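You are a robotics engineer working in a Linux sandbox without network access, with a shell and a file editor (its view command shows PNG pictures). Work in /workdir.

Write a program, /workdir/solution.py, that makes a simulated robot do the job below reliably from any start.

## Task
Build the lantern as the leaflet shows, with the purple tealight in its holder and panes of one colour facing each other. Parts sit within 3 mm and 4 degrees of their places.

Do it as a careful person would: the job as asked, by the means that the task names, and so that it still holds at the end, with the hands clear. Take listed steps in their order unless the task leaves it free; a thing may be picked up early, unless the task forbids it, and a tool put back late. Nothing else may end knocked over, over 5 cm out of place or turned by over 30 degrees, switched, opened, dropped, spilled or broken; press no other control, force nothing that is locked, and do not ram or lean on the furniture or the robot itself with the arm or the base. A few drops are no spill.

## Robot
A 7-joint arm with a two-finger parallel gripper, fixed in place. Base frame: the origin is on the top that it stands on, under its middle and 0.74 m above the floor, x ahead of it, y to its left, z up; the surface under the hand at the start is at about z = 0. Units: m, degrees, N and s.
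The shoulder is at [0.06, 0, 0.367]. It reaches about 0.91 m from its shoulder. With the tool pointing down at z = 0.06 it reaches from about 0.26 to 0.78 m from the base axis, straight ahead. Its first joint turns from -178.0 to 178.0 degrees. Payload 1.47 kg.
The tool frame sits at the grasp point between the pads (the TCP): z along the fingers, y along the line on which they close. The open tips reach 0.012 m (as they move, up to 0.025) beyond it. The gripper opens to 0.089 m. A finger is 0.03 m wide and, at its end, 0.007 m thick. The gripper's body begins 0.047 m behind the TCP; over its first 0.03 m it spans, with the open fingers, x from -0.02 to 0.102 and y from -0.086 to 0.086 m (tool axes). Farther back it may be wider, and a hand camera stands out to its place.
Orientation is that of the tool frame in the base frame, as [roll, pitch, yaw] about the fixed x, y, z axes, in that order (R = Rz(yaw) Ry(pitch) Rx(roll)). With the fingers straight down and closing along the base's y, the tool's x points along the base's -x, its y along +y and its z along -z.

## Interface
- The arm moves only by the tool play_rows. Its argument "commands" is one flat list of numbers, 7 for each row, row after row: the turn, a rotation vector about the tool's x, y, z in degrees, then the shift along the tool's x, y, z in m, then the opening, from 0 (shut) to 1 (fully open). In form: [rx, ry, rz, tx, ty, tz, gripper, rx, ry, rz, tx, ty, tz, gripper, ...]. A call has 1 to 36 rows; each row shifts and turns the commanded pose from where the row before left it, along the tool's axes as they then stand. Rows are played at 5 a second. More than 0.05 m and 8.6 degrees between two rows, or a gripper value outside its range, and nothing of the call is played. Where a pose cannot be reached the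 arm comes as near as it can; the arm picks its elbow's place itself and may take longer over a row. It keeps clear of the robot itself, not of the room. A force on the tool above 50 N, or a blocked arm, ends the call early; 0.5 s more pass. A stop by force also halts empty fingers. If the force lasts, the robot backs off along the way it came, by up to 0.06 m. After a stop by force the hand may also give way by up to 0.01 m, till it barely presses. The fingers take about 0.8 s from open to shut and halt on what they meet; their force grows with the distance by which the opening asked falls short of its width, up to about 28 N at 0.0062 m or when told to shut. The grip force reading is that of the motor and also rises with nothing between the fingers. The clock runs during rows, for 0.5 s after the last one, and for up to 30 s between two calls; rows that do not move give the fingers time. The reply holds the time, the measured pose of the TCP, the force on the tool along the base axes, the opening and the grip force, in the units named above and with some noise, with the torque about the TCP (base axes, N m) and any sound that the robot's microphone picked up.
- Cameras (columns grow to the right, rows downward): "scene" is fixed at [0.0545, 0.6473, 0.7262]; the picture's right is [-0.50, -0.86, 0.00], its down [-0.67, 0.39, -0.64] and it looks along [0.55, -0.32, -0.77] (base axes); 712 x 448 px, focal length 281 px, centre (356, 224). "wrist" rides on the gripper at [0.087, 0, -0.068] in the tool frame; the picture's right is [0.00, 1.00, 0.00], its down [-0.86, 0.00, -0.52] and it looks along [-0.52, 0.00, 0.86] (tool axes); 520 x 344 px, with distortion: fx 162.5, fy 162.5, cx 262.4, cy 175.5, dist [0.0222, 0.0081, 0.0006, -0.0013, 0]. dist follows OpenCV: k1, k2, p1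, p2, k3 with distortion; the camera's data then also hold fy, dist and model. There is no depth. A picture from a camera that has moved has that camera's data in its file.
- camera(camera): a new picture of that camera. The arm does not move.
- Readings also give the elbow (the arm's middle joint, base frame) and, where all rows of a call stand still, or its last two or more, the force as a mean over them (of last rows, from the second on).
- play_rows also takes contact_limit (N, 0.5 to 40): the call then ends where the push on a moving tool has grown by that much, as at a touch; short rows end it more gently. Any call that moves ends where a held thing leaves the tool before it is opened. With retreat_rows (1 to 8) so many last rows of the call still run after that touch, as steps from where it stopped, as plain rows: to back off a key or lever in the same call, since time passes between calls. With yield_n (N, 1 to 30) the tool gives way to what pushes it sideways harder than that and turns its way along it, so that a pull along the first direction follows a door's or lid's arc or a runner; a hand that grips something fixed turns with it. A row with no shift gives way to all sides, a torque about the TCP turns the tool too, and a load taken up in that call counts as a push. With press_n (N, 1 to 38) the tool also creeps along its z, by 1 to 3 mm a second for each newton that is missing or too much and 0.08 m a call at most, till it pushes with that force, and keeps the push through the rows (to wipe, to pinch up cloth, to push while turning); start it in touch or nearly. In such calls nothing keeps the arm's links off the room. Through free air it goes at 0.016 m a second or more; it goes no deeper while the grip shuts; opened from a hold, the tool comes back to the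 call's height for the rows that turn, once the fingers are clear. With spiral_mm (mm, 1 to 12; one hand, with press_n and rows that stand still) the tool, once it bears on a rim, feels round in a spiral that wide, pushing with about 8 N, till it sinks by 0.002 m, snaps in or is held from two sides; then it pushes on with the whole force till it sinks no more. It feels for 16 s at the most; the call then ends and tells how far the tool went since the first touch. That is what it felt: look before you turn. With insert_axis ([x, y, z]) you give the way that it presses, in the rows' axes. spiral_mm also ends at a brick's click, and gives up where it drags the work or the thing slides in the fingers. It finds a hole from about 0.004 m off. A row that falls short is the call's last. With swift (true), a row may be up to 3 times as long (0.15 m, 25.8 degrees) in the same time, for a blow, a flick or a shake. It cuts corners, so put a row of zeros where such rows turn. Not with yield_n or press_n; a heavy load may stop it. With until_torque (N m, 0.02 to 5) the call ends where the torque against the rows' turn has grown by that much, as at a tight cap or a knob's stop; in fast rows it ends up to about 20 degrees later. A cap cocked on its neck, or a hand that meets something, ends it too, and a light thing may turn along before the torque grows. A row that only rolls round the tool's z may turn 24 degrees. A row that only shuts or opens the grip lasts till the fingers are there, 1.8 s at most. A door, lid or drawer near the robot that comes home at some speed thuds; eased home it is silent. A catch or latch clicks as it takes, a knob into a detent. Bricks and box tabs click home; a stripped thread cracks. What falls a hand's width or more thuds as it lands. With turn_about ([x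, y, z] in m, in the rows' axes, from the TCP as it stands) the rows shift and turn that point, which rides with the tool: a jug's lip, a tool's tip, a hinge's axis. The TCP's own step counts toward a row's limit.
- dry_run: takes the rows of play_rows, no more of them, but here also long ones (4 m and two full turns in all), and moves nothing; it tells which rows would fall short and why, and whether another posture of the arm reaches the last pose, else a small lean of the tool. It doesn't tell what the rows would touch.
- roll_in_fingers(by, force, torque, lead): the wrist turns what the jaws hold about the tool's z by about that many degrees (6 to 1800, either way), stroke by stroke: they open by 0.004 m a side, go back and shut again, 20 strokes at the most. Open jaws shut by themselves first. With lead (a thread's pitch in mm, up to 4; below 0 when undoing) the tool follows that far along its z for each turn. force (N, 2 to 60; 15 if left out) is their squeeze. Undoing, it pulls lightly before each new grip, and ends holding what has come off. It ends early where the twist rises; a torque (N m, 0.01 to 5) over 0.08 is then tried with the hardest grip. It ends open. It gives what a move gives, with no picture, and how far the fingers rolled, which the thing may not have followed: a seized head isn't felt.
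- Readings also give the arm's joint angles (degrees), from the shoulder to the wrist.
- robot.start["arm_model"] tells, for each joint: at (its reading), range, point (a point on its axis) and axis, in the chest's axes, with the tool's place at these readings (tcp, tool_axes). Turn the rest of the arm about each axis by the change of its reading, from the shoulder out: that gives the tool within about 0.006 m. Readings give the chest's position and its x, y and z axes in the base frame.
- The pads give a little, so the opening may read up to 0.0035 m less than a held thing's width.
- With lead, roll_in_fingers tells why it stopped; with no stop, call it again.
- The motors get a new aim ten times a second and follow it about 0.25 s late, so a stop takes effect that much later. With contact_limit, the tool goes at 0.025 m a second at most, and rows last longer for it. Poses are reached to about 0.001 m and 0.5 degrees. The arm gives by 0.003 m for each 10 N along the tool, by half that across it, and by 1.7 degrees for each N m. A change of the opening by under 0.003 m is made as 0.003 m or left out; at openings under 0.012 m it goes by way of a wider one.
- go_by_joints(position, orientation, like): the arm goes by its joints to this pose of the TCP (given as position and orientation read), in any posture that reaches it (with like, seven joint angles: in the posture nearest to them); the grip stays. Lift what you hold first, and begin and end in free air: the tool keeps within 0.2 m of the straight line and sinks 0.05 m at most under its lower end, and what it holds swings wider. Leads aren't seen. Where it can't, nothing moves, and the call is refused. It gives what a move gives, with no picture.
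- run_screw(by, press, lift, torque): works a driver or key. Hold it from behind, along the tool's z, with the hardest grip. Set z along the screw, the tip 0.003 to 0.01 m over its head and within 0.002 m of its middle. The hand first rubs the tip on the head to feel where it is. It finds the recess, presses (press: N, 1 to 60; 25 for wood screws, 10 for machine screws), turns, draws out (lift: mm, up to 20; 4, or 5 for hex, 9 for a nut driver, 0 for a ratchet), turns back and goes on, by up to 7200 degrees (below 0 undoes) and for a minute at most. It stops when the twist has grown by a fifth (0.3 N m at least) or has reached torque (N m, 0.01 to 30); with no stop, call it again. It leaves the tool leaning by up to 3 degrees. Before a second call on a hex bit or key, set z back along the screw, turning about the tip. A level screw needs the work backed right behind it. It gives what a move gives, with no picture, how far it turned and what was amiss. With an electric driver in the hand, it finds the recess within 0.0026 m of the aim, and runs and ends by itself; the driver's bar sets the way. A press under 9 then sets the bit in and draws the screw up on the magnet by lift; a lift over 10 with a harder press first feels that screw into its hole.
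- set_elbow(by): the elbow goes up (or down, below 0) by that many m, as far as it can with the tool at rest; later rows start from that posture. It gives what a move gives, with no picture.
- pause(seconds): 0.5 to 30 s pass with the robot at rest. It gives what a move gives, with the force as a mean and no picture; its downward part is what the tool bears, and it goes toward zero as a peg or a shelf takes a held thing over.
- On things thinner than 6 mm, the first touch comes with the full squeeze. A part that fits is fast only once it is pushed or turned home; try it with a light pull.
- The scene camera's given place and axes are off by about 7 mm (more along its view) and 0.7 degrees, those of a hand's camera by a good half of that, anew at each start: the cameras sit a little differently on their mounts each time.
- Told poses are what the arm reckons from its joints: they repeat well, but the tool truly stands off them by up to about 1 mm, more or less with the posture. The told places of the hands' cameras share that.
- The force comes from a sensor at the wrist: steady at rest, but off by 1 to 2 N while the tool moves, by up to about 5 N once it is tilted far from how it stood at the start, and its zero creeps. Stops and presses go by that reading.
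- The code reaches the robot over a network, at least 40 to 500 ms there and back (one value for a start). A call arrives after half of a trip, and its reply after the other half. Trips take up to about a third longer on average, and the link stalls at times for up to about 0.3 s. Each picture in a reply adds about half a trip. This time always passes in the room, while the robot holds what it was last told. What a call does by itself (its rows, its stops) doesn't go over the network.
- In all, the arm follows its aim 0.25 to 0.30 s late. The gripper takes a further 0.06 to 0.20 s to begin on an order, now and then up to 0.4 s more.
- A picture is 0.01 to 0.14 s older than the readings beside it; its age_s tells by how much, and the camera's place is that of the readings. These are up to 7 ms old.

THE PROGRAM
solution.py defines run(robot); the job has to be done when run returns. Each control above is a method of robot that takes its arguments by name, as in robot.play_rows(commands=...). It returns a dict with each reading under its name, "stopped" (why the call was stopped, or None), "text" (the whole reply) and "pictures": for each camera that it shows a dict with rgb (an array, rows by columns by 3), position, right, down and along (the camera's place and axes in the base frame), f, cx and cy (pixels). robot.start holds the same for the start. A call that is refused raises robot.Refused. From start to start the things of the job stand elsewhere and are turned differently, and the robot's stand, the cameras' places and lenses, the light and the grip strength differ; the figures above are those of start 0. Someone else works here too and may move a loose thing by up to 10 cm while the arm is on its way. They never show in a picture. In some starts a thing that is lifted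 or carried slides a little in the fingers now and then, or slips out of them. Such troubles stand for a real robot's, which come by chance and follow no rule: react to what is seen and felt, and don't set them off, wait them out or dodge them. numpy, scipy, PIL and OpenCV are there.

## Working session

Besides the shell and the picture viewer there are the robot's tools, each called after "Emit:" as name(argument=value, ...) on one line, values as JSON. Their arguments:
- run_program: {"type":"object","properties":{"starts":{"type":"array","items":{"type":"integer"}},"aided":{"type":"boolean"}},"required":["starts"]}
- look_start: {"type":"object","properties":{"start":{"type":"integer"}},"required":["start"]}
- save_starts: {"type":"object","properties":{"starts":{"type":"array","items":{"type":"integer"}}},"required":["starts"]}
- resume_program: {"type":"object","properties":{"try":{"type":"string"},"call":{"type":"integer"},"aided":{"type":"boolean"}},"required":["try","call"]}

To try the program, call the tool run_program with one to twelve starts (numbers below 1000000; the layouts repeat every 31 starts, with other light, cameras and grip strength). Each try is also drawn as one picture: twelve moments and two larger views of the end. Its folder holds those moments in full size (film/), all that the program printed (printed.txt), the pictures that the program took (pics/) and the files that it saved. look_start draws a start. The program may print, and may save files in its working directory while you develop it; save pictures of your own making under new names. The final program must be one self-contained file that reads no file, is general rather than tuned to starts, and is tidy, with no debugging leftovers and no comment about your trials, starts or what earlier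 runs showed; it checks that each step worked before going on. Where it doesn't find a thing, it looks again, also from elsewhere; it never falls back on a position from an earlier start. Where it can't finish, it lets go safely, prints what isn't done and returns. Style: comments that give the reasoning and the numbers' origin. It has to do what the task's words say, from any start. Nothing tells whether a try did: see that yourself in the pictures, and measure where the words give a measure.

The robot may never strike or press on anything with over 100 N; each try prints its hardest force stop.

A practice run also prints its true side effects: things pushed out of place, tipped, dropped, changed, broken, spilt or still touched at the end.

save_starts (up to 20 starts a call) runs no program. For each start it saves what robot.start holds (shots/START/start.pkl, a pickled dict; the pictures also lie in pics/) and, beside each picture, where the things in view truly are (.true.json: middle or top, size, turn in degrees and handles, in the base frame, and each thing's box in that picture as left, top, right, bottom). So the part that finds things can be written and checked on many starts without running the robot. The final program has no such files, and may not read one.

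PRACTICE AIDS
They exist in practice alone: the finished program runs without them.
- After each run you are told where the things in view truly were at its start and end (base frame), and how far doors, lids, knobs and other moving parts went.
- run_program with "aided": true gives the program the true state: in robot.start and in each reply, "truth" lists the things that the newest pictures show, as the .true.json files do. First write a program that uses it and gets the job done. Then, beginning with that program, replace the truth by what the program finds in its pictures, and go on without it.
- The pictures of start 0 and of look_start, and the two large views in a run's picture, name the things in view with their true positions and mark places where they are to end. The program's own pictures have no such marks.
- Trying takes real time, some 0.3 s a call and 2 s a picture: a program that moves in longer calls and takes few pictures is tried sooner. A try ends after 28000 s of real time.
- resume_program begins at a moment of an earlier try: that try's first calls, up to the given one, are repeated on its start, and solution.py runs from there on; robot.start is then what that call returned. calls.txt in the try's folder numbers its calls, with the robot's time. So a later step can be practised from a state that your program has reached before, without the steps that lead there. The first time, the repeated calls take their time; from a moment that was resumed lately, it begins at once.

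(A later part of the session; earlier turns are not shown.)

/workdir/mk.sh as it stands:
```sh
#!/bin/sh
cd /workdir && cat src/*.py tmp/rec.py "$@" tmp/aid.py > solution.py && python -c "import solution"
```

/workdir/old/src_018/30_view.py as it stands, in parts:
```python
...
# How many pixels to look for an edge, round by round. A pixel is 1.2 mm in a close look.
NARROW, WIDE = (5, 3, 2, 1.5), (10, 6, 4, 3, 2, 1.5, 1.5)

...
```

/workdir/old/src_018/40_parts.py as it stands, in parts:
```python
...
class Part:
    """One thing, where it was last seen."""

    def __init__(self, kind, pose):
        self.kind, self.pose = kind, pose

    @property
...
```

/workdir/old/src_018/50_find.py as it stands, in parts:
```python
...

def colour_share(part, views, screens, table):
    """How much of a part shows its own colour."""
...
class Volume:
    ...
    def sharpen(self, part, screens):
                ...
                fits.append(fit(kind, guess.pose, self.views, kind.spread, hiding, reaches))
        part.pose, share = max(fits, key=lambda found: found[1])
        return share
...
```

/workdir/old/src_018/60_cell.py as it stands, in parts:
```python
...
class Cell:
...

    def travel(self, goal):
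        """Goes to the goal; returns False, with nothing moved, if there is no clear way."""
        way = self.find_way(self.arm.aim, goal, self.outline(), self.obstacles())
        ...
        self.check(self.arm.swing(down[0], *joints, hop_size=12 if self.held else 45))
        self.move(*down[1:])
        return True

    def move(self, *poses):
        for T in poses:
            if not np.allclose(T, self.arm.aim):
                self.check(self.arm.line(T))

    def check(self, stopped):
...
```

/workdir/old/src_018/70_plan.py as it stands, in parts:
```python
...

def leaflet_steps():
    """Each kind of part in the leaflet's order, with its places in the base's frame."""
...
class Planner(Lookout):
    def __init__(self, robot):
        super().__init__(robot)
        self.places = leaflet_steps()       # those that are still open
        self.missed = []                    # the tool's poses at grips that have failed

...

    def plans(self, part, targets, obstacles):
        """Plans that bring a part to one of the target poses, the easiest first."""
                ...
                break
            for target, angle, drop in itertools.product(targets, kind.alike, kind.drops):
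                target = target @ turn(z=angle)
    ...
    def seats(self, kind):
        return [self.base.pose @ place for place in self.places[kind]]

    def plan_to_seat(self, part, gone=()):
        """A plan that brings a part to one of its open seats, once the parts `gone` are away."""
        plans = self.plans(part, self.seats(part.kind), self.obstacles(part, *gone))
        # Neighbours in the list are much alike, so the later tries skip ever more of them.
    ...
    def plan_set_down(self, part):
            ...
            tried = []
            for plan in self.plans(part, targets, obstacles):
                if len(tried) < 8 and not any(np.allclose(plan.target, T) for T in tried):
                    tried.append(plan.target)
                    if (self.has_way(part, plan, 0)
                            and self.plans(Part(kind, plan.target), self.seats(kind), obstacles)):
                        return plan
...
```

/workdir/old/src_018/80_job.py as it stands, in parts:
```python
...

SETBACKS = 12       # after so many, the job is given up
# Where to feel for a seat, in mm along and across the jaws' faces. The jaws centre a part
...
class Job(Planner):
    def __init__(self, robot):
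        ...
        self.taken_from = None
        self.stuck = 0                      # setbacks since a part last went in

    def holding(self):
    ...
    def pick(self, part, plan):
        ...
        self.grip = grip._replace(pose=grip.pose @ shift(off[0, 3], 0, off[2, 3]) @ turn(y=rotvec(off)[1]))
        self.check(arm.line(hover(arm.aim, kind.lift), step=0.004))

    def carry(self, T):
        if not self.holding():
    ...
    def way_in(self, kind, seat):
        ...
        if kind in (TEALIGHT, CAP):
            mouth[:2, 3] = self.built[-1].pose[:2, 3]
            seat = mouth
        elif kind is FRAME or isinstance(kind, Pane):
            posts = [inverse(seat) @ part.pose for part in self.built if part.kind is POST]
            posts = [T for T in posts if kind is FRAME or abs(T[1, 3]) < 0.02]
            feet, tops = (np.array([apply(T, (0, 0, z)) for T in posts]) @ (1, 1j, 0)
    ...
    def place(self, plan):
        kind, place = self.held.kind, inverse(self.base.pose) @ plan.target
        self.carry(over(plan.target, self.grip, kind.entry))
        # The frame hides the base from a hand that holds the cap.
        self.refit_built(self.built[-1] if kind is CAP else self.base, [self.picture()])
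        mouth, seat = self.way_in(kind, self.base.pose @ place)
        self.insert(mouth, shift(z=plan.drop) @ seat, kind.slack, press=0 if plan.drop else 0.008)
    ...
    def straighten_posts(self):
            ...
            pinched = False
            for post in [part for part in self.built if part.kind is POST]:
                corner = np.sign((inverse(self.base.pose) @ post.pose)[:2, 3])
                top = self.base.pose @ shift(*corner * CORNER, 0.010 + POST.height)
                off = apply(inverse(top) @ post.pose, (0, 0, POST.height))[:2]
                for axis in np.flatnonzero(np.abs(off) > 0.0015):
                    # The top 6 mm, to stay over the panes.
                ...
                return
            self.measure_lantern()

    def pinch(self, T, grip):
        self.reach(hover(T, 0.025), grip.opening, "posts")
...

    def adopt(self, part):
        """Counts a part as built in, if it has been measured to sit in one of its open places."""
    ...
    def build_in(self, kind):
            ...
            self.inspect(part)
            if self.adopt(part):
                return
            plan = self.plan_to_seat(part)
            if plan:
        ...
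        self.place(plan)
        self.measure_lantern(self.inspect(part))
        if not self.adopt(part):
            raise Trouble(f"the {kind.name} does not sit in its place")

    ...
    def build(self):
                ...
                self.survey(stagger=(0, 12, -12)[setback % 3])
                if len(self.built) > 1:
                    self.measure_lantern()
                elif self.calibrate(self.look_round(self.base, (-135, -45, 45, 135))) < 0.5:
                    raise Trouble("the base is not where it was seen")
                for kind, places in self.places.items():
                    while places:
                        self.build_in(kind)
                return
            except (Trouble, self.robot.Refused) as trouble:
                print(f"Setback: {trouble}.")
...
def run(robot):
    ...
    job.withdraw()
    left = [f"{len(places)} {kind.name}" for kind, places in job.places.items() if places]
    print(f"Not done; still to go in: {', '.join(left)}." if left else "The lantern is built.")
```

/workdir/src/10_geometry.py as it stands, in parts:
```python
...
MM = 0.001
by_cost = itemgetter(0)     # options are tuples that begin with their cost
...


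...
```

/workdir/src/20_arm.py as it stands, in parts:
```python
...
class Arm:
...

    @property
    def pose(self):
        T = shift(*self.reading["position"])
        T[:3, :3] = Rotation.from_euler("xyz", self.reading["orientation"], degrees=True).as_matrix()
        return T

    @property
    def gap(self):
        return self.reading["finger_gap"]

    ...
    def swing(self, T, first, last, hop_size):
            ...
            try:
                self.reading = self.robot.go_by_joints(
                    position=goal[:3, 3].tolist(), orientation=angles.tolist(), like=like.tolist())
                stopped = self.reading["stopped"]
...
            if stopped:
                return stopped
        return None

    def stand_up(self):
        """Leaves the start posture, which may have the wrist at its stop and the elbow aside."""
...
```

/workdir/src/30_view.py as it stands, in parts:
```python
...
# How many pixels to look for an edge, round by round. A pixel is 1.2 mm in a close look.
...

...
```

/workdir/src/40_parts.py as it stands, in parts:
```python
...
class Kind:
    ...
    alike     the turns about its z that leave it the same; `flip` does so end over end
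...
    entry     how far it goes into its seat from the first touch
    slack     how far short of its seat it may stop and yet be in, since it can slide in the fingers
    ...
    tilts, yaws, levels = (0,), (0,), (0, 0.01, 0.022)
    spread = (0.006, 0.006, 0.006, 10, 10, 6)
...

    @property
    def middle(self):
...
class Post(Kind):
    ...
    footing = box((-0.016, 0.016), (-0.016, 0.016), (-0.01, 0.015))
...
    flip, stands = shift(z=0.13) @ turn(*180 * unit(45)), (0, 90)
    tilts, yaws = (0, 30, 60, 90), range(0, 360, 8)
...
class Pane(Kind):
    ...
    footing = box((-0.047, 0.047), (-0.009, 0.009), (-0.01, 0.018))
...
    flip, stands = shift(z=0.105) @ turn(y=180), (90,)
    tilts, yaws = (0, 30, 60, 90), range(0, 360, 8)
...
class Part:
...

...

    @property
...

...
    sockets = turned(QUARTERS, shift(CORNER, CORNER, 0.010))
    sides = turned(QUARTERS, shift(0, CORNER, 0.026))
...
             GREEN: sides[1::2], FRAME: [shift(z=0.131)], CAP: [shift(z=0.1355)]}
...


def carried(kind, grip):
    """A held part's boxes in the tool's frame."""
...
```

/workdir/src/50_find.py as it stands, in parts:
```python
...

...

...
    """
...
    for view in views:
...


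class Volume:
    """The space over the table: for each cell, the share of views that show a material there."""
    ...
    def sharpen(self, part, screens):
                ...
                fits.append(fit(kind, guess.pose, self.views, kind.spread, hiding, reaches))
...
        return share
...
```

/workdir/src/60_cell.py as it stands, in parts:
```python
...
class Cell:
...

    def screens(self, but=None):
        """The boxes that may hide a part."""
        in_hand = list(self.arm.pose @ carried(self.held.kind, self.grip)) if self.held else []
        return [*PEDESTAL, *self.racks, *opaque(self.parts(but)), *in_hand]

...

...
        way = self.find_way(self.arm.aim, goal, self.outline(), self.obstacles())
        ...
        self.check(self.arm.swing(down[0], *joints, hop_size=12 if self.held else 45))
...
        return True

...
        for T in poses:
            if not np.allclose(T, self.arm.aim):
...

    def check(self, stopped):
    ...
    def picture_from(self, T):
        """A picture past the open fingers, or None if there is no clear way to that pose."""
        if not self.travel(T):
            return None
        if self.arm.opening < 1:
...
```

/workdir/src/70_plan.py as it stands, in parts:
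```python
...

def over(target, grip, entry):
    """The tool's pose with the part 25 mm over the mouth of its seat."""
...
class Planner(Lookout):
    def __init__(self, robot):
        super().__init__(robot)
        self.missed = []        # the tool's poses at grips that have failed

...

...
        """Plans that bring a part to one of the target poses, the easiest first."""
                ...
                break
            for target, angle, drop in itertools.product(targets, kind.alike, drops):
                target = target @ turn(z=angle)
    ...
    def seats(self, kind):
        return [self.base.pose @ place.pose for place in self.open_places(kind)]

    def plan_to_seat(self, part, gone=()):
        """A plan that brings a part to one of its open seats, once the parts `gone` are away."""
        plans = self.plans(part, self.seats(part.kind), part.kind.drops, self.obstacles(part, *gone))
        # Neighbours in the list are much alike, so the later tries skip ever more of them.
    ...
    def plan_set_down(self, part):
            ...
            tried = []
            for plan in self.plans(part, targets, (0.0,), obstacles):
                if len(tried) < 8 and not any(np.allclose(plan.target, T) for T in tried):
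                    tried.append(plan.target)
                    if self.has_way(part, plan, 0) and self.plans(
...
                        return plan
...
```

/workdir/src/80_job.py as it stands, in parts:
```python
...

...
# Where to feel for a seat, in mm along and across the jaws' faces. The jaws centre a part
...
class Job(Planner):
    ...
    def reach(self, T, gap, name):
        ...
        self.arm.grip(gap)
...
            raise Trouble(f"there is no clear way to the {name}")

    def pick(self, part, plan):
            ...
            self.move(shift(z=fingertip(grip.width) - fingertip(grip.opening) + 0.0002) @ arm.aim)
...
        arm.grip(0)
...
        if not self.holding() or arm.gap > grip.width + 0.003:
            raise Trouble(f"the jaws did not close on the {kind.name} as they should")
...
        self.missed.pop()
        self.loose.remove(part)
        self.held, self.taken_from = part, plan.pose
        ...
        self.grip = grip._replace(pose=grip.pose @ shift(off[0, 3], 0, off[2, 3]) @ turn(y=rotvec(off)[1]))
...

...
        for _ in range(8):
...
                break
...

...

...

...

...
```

```bash
cd /workdir && rm -rf old/src_018 && cp -r src old/src_018 && python - <<'E'
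import re
def sub(f,a,b,n=1):
    s=open(f).read();assert s.count(a)>=1,(f,a);open(f,'w').write(s.replace(a,b) if n==0 else s.replace(a,b,n))
f='src/20_arm.py'
sub(f,'''    @property
    def joints(self):
        return np.array(self.reading["joint angles"])
''','''    @property
    def joints(self):
        return np.array(self.reading["joint angles"])

    @property
    def load(self):
        """The force and the torque on the tool."""
        return np.r_[self.reading["force"], self.reading["wrist_torque"]]
''')
sub(f,'''            self.reading = self.robot.go_by_joints(
                position=goal[:3, 3].tolist(), orientation=angles.tolist(), like=like.tolist())
            self.aim = self.pose if self.reading["stopped"] else goal
            if self.reading["stopped"]:
                return self.reading["stopped"]
        return None
''','''            try:
                self.reading = self.robot.go_by_joints(
                    position=goal[:3, 3].tolist(), orientation=angles.tolist(), like=like.tolist())
                stopped = self.reading["stopped"]
                self.aim = self.pose if stopped else goal
            except self.robot.Refused:      # by its joints it keeps farther off the pedestal
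                note("refused", like)
                stopped = self.line(goal)
            if stopped:
                return stopped
        return None
''')
f='src/30_view.py'
sub(f,'NARROW, WIDE = (5, 3, 2, 1.5), (10, 6, 4, 3, 2, 1.5, 1.5)','TIGHT, NARROW, WIDE = (3, 2, 1.5), (5, 3, 2, 1.5), (10, 6, 4, 3, 2, 1.5, 1.5)')
f='src/40_parts.py'
sub(f,'''    footing   the piece of rack that holds it while it stands
''','''    footing   the piece of rack that holds it while it stands, with its foot at the height `racked`
    play      how far it may sit off its place in the lantern, along and about its own axes
''')
sub(f,'''    spread = (0.006, 0.006, 0.006, 10, 10, 6)

''','''    spread = (0.006, 0.006, 0.006, 10, 10, 6)
    racked, play = None, (0.0005, 0.0005, 0.0002, 0.3, 0.3, 0.3)

''')
sub(f,'''    flip, stands = shift(z=0.13)''','''    racked, play = 0.011, (0.0001, 0.0001, 0.0001, 1, 1, 0.3)
    flip, stands = shift(z=0.13)''')
sub(f,'''    flip, stands = shift(z=0.105)''','''    racked = 0.009
    flip, stands = shift(z=0.105)''')
sub(f,'''    """One thing, where it was last seen."""

    def __init__(self, kind, pose):
        self.kind, self.pose = kind, pose
''','''    """One thing, where it was last seen, and its place in the lantern once it has been given one."""

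    def __init__(self, kind, pose, place=None):
        self.kind, self.pose, self.place = kind, pose, place
''')
s=open(f).read()
s=re.sub(r'    def misfit\(self, seat\):.*?\n\n','',s,flags=re.S)
s=s.replace('''def carried(kind, grip):''','''def leaflet_places():
    """Every part's place in the base's frame, in the leaflet's order."""
    sockets = turned(QUARTERS, shift(CORNER, CORNER, 0.010))
    sides = turned(QUARTERS, shift(0, CORNER, 0.026))
    steps = {HOLDER: [shift(z=0.022)], TEALIGHT: [shift(z=0.028)], POST: sockets, ORANGE: sides[::2],
             GREEN: sides[1::2], FRAME: [shift(z=0.131)], CAP: [shift(z=0.1355)]}
    return [Part(kind, pose) for kind, poses in steps.items() for pose in poses]


def carried(kind, grip):''')
open(f,'w').write(s)
f='src/50_find.py'
s=open(f).read()
a=s.index('def colour_share');b=s.index('class Volume')
s=s[:a]+'''def pane_step(pane, views, screens):
    """How much of a pane's tint lies just under its top edge and not just over it: 0 to about 1.

    In the lantern the posts hide a pane's sides, and other panes show through it.
    """
    tint, jumps = np.array(MATERIALS[pane.kind.material][0][:2]), []
    for view in views:
        eye = apply(inverse(pane.pose), view.eye) - (0, 0, pane.kind.height)
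        square_on = abs(eye[1]) / np.linalg.norm(eye[1:])
        if square_on > 0.25:
            off = 0.003 + 0.002 / square_on     # clear of the edge's thickness and of the blur
            under, above = (apply(pane.pose, lattice(np.linspace(-0.032, 0.032, 17), 0.0, z))
                            for z in (pane.kind.height - off, pane.kind.height + off))
            seen = view.sees(under, screens) & view.sees(above, screens)
            jumps += list((tints_at(view, under[seen]) - tints_at(view, above[seen]))[:, :2] @ tint)
    return np.median(jumps) / (tint @ tint) if jumps else 0.0


'''+s[b:]
open(f,'w').write(s)
f='src/60_cell.py'
sub(f,'''    def travel(self, goal):
        """Goes to the goal; returns False, with nothing moved, if there is no clear way."""''','''    def travel(self, goal, **guard):
        """Goes to the goal, the last stretch under the guard; False if there is no clear way."""''')
sub(f,'''        self.move(*down[1:])
        return True

    def move(self, *poses):
        for T in poses:
            if not np.allclose(T, self.arm.aim):
                self.check(self.arm.line(T))
''','''        self.move(*down[1:], **guard)
        return True

    def move(self, *poses, **guard):
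        for T in poses:
            if not np.allclose(T, self.arm.aim):
                self.check(self.arm.line(T, **guard))
''')
E
cat > src/65_lookout.py <<'E'
class Lookout(Cell):
    """Keeps what is known of the parts true to what the hand's camera shows."""

    def __init__(self, robot):
        super().__init__(robot)
        self.places = leaflet_places()
        self.unsure = []        # the open places that a part may have got into
        self.doubted = []       # finds that a closer look has not borne out
        self.spots = []         # free spots on the table
        self.stuck = 0          # setbacks since a part last went in

    @property
    def base(self):
        return self.built[0]

    def built_in(self, kind):
        return [part for part in self.built if part.kind is kind]

    def open_places(self, kind=None):
        filled = [part.place for part in self.built]
        return [place for place in self.places if place not in filled and kind in (None, place.kind)]

    def survey(self, stagger):
        """Finds everything on the table, and sees what is built in."""
        self.clutter = TALL
        views = self.look_over_table(stagger)
        volume = Volume(views, self.table, ("slate", "paper", "pine", "table"), PEDESTAL)
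        self.locate_base(volume)
        leaflet = volume.find(LEAFLET, 1)
        if not leaflet:
            raise Trouble("the leaflet was not found")
        self.fixed, self.spots = leaflet + volume.find(BOARD, 2), volume.free_spots()
        note("found fixed", *[f"{p.rating:.2f}/{err(p)}" for p in self.fixed])
        materials = list({place.kind.material for place in self.places})
        volume = Volume(views, self.table, materials, [*PEDESTAL, *opaque(leaflet)])
        self.find_loose(volume, leaflet)
        self.clutter, before = LOW, list(self.built)
        if len(self.built) == 1 and self.calibrate(self.look_round(self.base, (-135, -45, 45, 135))) < 0.5:
            raise Trouble("the base is not where it was seen")
        if len(self.built) > 1 or self.unsure:
            self.check_lantern(2 * stagger)
        if self.built != before:
            self.find_loose(volume, leaflet)
        # A part that stays hidden may come into view as others go, so it holds up only its own step.
        for place in self.open_places()[:None if self.stuck < 2 else 1]:
            if sum(part.kind is place.kind for part in self.loose) < len(self.open_places(place.kind)):
                raise Trouble(f"one {place.kind.name} was not found")

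    def find_loose(self, volume, leaflet):
        self.loose = []
        for kind in HOLDER, TEALIGHT, CAP, FRAME, ORANGE, GREEN, POST:      # the least mistakable first
            known = leaflet + self.built + self.loose
            for part in volume.find(kind, len(self.open_places(kind)), known, self.doubted):
                part.pose = next(iter(self.racked_poses(part)), part.pose)
                note("found", kind.name, part.rating, err(part))
                self.loose.append(part)
        # A rack stays when its part is taken, and runs on from one post to the next.
        racks = self.racks + [b for part in self.loose for b in part.footing]
        posts = [b for part in self.loose if part.kind is POST for b in part.footing]
        racks += [shift(*(B - A)[:3, 3] / 2) @ A
                  for A, B in itertools.combinations(posts, 2) if distance(A, B) < 0.06]
        self.racks = [b for b in racks if any(clearance(b, board.boxes) < 0 for board in self.fixed[1:])]

    def racked_poses(self, part):
        """What stands on a board or on the base is in a slot: square to it, and at a known height."""
        poses = []
        for pose, under in itertools.product(part.poses, self.fixed[1:] + [self.base]):
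            x, y = part.middle[:2]
            if part.kind.racked and lean(pose) < 8 and outside([(x, y, 0.006)], under.boxes) < 0.005:
                spin = wrap(bearing((inverse(under.pose) @ pose)[:3, 0]), 90)
                poses.append(shift(x, y, part.kind.racked) @ turn(z=bearing(pose[:3, 0]) - spin))
        return poses

    def locate_base(self, volume):
        found = volume.find(BASE, 1)
        note("found base", *[f"{p.rating:.2f}/{err(p)}" for p in found])
        if len(self.built) > 1:
            # With a lantern on it little of its colour shows, so its old place is tried as well.
            spins = [bearing((inverse(self.base.pose) @ part.pose)[:3, 0]) for part in found]
            guesses = [part.pose @ turn(z=wrap(spin, 90) - spin) for part, spin in zip(found, spins)]
            self.refit_built(self.base, volume.views, guesses)
        elif found:
            self.built = found
            self.calibrate(volume.views)
        else:
            raise Trouble("the base was not found")

    def calibrate(self, views):
        """Fits the base and the error of the camera's told place together.

        The base lies flat on the table, so views from all round leave no doubt about either.
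        The error's spread is that of the camera's mount, from the robot's description.
        """
        self.base.pose, share = fit(BASE, self.base.pose, views, BASE.spread, self.screens(self.base),
                                    WIDE, mount_spread=(0.003, 0.003, 0.007, 0.4, 0.4, 0.4))
        note("calibrated", self.mount_error[:3] * 1000, self.mount_error[3:], share, err(self.base))
        return share

    def refit_built(self, part, views, guesses=()):
        """Moves the lantern to where one of its flat parts is seen, if enough of that shows.

        In its right place half of its edges are found or more; by chance, up to a third.
        """
        screens = self.screens(part)
        views = [view for view in views if (view.eye - part.middle)[2] > 0.07]
        if sum(len(shown_edges(part.kind, part.pose, view, screens)) for view in views) < 25:
            return
        pose, share = max((fit(part.kind, guess, views, BASE.spread, screens, reaches)
                           for guess in (part.pose, *guesses) for reaches in (NARROW, WIDE)), key=by_share)
        note("  lantern moved", (pose - part.pose)[:3, 3] * 1000, rotvec(pose @ inverse(part.pose))[2], share, err(Part(part.kind, pose)))
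        if share < 0.35:
            raise Trouble("the lantern is not where it was")
        step = pose @ inverse(part.pose)
        if share > 0.55:
            for built in self.built:
                built.pose = step @ built.pose

    def sits(self, part, views):
        """Fits a part within the play of its place, and tells whether it is seen there."""
        kind, screens = part.kind, self.screens(part)
        part.pose = seat = self.base.pose @ part.place.pose
        if isinstance(kind, Pane):
            note("  sits", kind.name, pane_step(part, views, screens), err(part))
            return pane_step(part, views, screens) > 0.2       # an empty place reads under 0.1
        # A post can lean by 3 degrees in its socket, which is too far for one fit to follow.
        tilts = [2.2 * unit(angle) for angle in range(0, 360, 45) if kind is POST]
        fits = []
        for tilt in [np.zeros(3), *tilts]:
            pivot = seat @ shift(z=0.008) @ turn(*tilt)
            pose, share = fit(kind, pivot @ shift(z=-0.008), views, kind.play, screens, TIGHT, pivot)
            fits.append((pose, share - 0.06 * tilt.any()))
        part.pose, share = max(fits, key=by_share)
        note("  sits", kind.name, share, apply(inverse(seat) @ part.pose, (0, 0, kind.height)) * 1000, err(part))
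        if kind is POST and not self.built_in(ORANGE):      # a pane's edge fills a groove
            pose, clear = face_grooves(part.pose, views, screens)
            note("    grooves", clear, np.allclose(pose, part.pose))
            if clear > 0.12 and not np.allclose(pose, part.pose):
                return False
        return share > 0.42

    def check_lantern(self, stagger=0):
        """Measures where the lantern stands and how its posts lean, and sees what has gone in."""
        arrivals = [Part(place.kind, self.base.pose @ place.pose, place) for place in self.unsure]
        # A part that is in its place must not count as hiding itself.
        seen_there = [part for part in self.loose for other in arrivals
                      if part.kind is other.kind and np.linalg.norm(part.middle - other.middle) < 0.01]
        room = Part(LANTERN if self.built_in(TEALIGHT) else BASE, self.base.pose)
        views = self.look_round(room, (stagger - 120, stagger, stagger + 120))
        self.refit_built(self.base, views)
        self.loose = [part for part in self.loose if part not in seen_there]
        for post in self.built_in(POST) if not self.built_in(FRAME) else ():
            if not self.sits(post, views):
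                self.built.remove(post)
                self.unsure.append(post.place)
        for part in arrivals:
            if self.sits(part, views):
                self.built.append(part)
                self.unsure.remove(part.place)
                seen_there = [other for other in seen_there
                              if np.linalg.norm(part.middle - other.middle) > 0.02]
                self.stuck = 0
        self.loose += seen_there

    def inspect(self, part):
        """Measures a loose part's pose from close by."""
        kind = part.kind
        views = self.look_round(part, (-120, 0, 120) if kind.alike is ALL_ROUND else (-60, 0, 60))
        self.measure(part, views)
        if kind is not POST:
            return
        for side in (None, 180, 120, -120):
            if side is not None:
                views += filter(None, [self.look_at(part, side)])
            part.pose, clear = face_grooves(part.pose, views, self.screens(part))
            note("  grooves", clear, err(part))
            if clear > 0.07:
                return
        raise Trouble("a post's grooves could not be made out")

    def measure(self, part, views):
        """Fits a part from several guesses, since an edge may be taken for its neighbour."""
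        kind, screens = part.kind, self.screens(part)
        spread = (0.005, 0.005, 0.005, 5, 5, 5)
        guesses = [shift(z=z) @ part.pose for z in (0, -0.006, 0.006)]
        if kind.alike is ALL_ROUND:     # these often rest on a board's edge, tilted by up to 25 degrees
            guesses += [part.pose @ kind.tilted(*18 * unit(a)[:2]) for a in range(0, 360, 60)]
            spread = (0.005, 0.005, 0.005, 20, 20, 1)
        elif kind.flip is not None:
            guesses += [part.pose @ shift(z=z) for z in (-0.012, 0.012)]
        if kind is POST:                # its outline changes little as it turns about its length
            guesses += [part.pose @ turn(z=angle) for angle in (22, 45, 67)]
        pose, share = max((fit(kind, guess, views, spread, screens, reaches)
                           for guess in guesses for reaches in (NARROW, WIDE)), key=by_share)
        note("measured", kind.name, share, err(Part(kind, pose)), len(views))
        for guess in self.racked_poses(part) or self.racked_poses(Part(kind, pose)):
            racked = max((fit(kind, guess, views, (0.003, 0.003, 0.0001, 1.5, 1.5, 0.2), screens, reaches)
                          for reaches in (NARROW, WIDE)), key=by_share)
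            note("  racked", racked[1], err(Part(kind, racked[0])))
            if racked[1] > share - 0.2:
                pose, share = racked
        if share < 0.45:
            self.doubted.append(part)
            raise Trouble(f"the {kind.name} is not where it was seen")
        part.pose = pose
        part.level()

    def expect(self, part):
        """Makes sure, with the hand over it, that nobody has moved a part since it was measured."""
        kind, view, screens = part.kind, self.picture(), self.screens(part)
        if len(shown_edges(kind, part.pose, view, screens)) > 25:
            pose, share = fit(kind, part.pose, [view], (0.002, 0.002, 0.002, 2, 2, 2), screens)
            note("  expect", (Part(kind, pose).middle - part.middle) * 1000, share)
            if share < 0.3 or np.linalg.norm(Part(kind, pose).middle - part.middle) > 0.005:
                raise Trouble(f"the {kind.name} has been moved")


E
python - <<'E'
def sub(f,a,b,n=1):
    s=open(f).read();assert s.count(a)>=1,(f,a);open(f,'w').write(s.replace(a,b) if n==0 else s.replace(a,b,n))
sub('src/10_geometry.py','''by_cost = itemgetter(0)     # options are tuples that begin with their cost
''','''by_cost = itemgetter(0)     # options are tuples that begin with their cost
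by_share = itemgetter(1)    # a fit is a pose and the share of its edges that were found
''')
sub('src/50_find.py','max(fits, key=lambda found: found[1])','max(fits, key=by_share)')
f='src/70_plan.py'
s=open(f).read();a=s.index('def leaflet_steps');b=s.index('def over(');open(f,'w').write(s[:a]+s[b:])
sub(f,'''        self.places = leaflet_steps()       # those that are still open
        self.missed = []                    # the tool's poses at grips that have failed''','''        self.missed = []        # the tool's poses at grips that have failed''')
sub(f,'def plans(self, part, targets, obstacles):','def plans(self, part, targets, drops, obstacles):')
sub(f,'itertools.product(targets, kind.alike, kind.drops)','itertools.product(targets, kind.alike, drops)')
sub(f,'[self.base.pose @ place for place in self.places[kind]]','[self.base.pose @ place.pose for place in self.open_places(kind)]')
sub(f,'self.plans(part, self.seats(part.kind), self.obstacles(part, *gone))','self.plans(part, self.seats(part.kind), part.kind.drops, self.obstacles(part, *gone))')
sub(f,'self.plans(part, targets, obstacles):\n                if','self.plans(part, targets, (0.0,), obstacles):\n                if')
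sub(f,'''                    if (self.has_way(part, plan, 0)
                            and self.plans(Part(kind, plan.target), self.seats(kind), obstacles)):''','''                    if self.has_way(part, plan, 0) and self.plans(
                            Part(kind, plan.target), self.seats(kind), kind.drops, obstacles):''')
f='src/80_job.py'
sub(f,'SETBACKS = 12       # after so many, the job is given up','SETBACKS, SETBACKS_IN_A_ROW = 24, 9     # after so many, the job is given up\nBUMP = 10       # N; five times what the force reading is off by on the move')
sub(f,'''        self.stuck = 0                      # setbacks since a part last went in
''','')
sub(f,'''        if not self.travel(T):
            raise Trouble(f"there is no clear way to the {name}")''','''        if not self.travel(T, contact_limit=BUMP):
            raise Trouble(f"there is no clear way to the {name}")''')
sub(f,'''        if not self.travel(T):
            raise Trouble(f"there is no clear way for''','''        if not self.travel(T, contact_limit=BUMP):
            raise Trouble(f"there is no clear way for''')
sub(f,'''        arm.grip(0)
        note("  gripped", arm.gap * 1000, off[:3, 3] * 1000, rotvec(off), arm.reading["force"])
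        if not self.holding() or arm.gap > grip.width + 0.003:
            raise Trouble(f"the jaws did not close on the {kind.name} as they should")
        self.missed.pop()
''','''        unloaded = arm.load
        arm.grip(0)
        note("  gripped", arm.gap * 1000, off[:3, 3] * 1000, rotvec(off), (arm.load - unloaded) * (1, 1, 1, 10, 10, 10))
        if not self.holding() or arm.gap > grip.width + 0.003:
            raise Trouble(f"the jaws did not close on the {kind.name} as they should")
        if Part(kind, plan.pose).footing or part.footing:
            self.draw_out(part, unloaded)
        self.missed.pop()
''')
sub(f,'''        self.check(arm.line(hover(arm.aim, kind.lift), step=0.004))

''','''        self.check(arm.line(hover(arm.aim, kind.lift - (arm.aim - T)[2, 3]), step=0.004))

    def draw_out(self, part, unloaded):
        """Starts a part out of its slot. Held askew it would bind there, and lift its board."""
        arm = self.arm
        for _ in range(8):
            twist = (arm.load - unloaded)[5]
            if abs(twist) < 0.06:       # N m; three times the reading's noise
                break
            self.move(shift(*part.middle) @ turn(z=0.5 * np.sign(twist)) @ shift(*-part.middle) @ arm.aim)
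        gripped = arm.aim
        for height in (0.006, 0.016):
            self.check(arm.line(hover(gripped, height), step=0.002))
            note("  drawn", _, (arm.load - unloaded) * (1, 1, 1, 10, 10, 10))
            if (arm.load - unloaded)[2] < -2.2:     # a pane weighs 0.8 N, and a board 3.5 N or more
                arm.line(gripped, step=0.002, contact_limit=BUMP)
                raise Trouble(f"the {part.kind.name} binds in its slot")

''')
sub(f,'''        if Part(kind, plan.pose).footing or part.footing:''','''        if self.racked_poses(part):''')
sub(f,'''            mouth[:2, 3] = self.built[-1].pose[:2, 3]''','''            mouth[:2, 3] = self.built_in(FRAME if kind is CAP else HOLDER)[0].pose[:2, 3]''')
sub(f,'''for part in self.built if part.kind is POST]
            posts = [T''','''for part in self.built_in(POST)]
            posts = [T''')
sub(f,'''        kind, place = self.held.kind, inverse(self.base.pose) @ plan.target
''','''        kind, target = self.held.kind, inverse(self.base.pose) @ plan.target
        self.unsure = [place for place in self.open_places(kind) if distance(place.pose, target) < MM]
''')
sub(f,'''self.refit_built(self.built[-1] if kind is CAP else self.base, [self.picture()])
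        mouth, seat = self.way_in(kind, self.base.pose @ place)''','''self.refit_built(self.built_in(FRAME)[0] if kind is CAP else self.base, [self.picture()])
        mouth, seat = self.way_in(kind, self.base.pose @ target)''')
sub(f,'''for post in [part for part in self.built if part.kind is POST]:
                corner = np.sign((inverse(self.base.pose) @ post.pose)[:2, 3])
''','''for post in self.built_in(POST):
                corner = np.sign(post.place.pose[:2, 3])
''')
sub(f,'''                for axis in np.flatnonzero(np.abs(off) > 0.0015):''','''                # The tops are measured to about 1 mm, and the grooves' mouths take up 2 mm.
                for axis in np.flatnonzero(np.abs(off) > (0.0012 if self.stuck else 0.0022)):''')
sub(f,'''                return
            self.measure_lantern()
''','''                return
            self.check_lantern()
            if self.open_places(POST):
                raise Trouble("a post has left its socket")
''')
s=open(f).read();a=s.index('    def adopt');b=s.index('    def set_aside');open(f,'w').write(s[:a]+s[b:])
sub(f,'''        part = parts[self.stuck // 3 % len(parts)]''','''        if not parts:
            raise Trouble(f"one {kind.name} was not found")
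        part = parts[self.stuck // 3 % len(parts)]''')
sub(f,'''            if self.adopt(part):
                return
            plan''','''            plan''')
sub(f,'''        self.measure_lantern(self.inspect(part))
        if not self.adopt(part):
            raise Trouble(f"the {kind.name} does not sit in its place")''','''        self.check_lantern()
        if self.unsure:
            raise Trouble(f"the {self.unsure[0].kind.name} is not seen in its place")''')
sub(f,'''                if len(self.built) > 1:
                    self.measure_lantern()
                elif self.calibrate(self.look_round(self.base, (-135, -45, 45, 135))) < 0.5:
                    raise Trouble("the base is not where it was seen")
                for kind, places in self.places.items():
                    while places:
                        self.build_in(kind)
                return
''','''                while self.open_places():
                    self.build_in(self.open_places()[0].kind)
                return
''')
sub(f,'''                self.stuck += 1
''','''                self.stuck += 1
                if self.stuck == SETBACKS_IN_A_ROW:
                    return
''')
sub(f,'''    left = [f"{len(places)} {kind.name}" for kind, places in job.places.items() if places]''','''    left = [place.kind.name for place in job.open_places()]''')
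f='tmp/aid.py'
sub(f,"'green pane':GREEN}","'green pane':GREEN,'post board':BOARD,'pane board':BOARD,'lantern leaflet':LEAFLET}")
sub(f,"def err(part):","def err(part):\n    if not hasattr(REC,'log'): return ''")
sub(f,"return '<%.0f %.0f %.0f L%.0f/%d%s>'%(*d,","return '<%.0f %.0f %.0f L%.0f/%d%s>'%(*(d.round()+0),")
sub(f,"' y%.0f'%wrap","' y%.1f'%wrap")
E
./mk.sh && grep -n "LANTERN" src/*.py
```

```text
src/40_parts.py:208:LEAFLET, BOARD, BASE, LANTERN = Leaflet(), Board(), Base(), Lantern()
src/60_cell.py:163:        screens = self.screens(part) if part.kind is not LANTERN else opaque(self.fixed + self.loose)
src/65_lookout.py:147:        room = Part(LANTERN if self.built_in(TEALIGHT) else BASE, self.base.pose)
```

```bash
cd /workdir && python - <<'E'
def sub(f,a,b,n=1):
    s=open(f).read();assert s.count(a)>=1,(f,a);open(f,'w').write(s.replace(a,b) if n==0 else s.replace(a,b,n))
f='src/65_lookout.py'
s=open(f).read();a=s.index('        arrivals = [Part');b=s.index('    def inspect')
open(f,'w').write(s[:a]+'''        room = Part(LANTERN if self.built_in(TEALIGHT) else BASE, self.base.pose)
        views = self.look_round(room, (stagger - 120, stagger, stagger + 120))
        self.refit_built(self.base, views)
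        for place in list(self.unsure):
            part = Part(place.kind, self.base.pose @ place.pose, place)
            itself = [other for other in self.loose
                      if other.kind is part.kind and np.linalg.norm(other.middle - part.middle) < 0.02]
            if self.sits(part, views, self.screens(*itself)):
                self.loose = [other for other in self.loose if other not in itself]
                self.built.append(part)
                self.unsure.remove(place)
                self.stuck = 0
        for post in self.built_in(POST) if not self.built_in(FRAME) else ():
            if not self.sits(post, views, self.screens(post)):
                self.built.remove(post)
                self.loose.append(post)
                self.unsure.append(post.place)

'''+s[b:])
sub(f,'''    def sits(self, part, views):''','''    def sits(self, part, views, screens):''')
sub(f,'''        kind, screens = part.kind, self.screens(part)
        part.pose = seat''','''        kind = part.kind
        part.pose = seat''')
f='src/60_cell.py'
sub(f,'def screens(self, but=None):','def screens(self, *but):')
sub(f,'opaque(self.parts(but))','opaque(self.parts(*but))')
E
./mk.sh; python -m pyflakes solution.py 2>&1 | head -3; cat > tmp/lint.py <<'E'
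import ast,builtins,sys,re
src=open(sys.argv[1]).read();t=ast.parse(src)
defs=set(dir(builtins));uses={}
for n in ast.walk(t):
    if isinstance(n,(ast.FunctionDef,ast.ClassDef)): defs.add(n.name)
    elif isinstance(n,ast.arg): defs.add(n.arg)
    elif isinstance(n,ast.alias): defs.add(n.asname or n.name)
    elif isinstance(n,ast.ExceptHandler) and n.name: defs.add(n.name)
    elif isinstance(n,ast.Name):
        if isinstance(n.ctx,ast.Store): defs.add(n.id)
        else: uses[n.id]=n.lineno
    elif isinstance(n,ast.Global): defs|=set(n.names)
print('undefined',{k:v for k,v in uses.items() if k not in defs})
ad={n.attr for n in ast.walk(t) if isinstance(n,ast.Attribute) and isinstance(n.ctx,ast.Store)}|defs
print('self attrs',{n.attr for n in ast.walk(t) if isinstance(n,ast.Attribute) and isinstance(n.value,ast.Name) and n.value.id in('self','arm','kind','part','job') and n.attr not in ad})
print('unused',[d for d in defs-set(dir(builtins)) if len(re.findall(r'\b'+d+r'\b',src))<2])
E
python tmp/lint.py solution.py
```

```text
python3.13: No module named pyflakes
undefined {}
self attrs set()
unused ['__getattr__']
```

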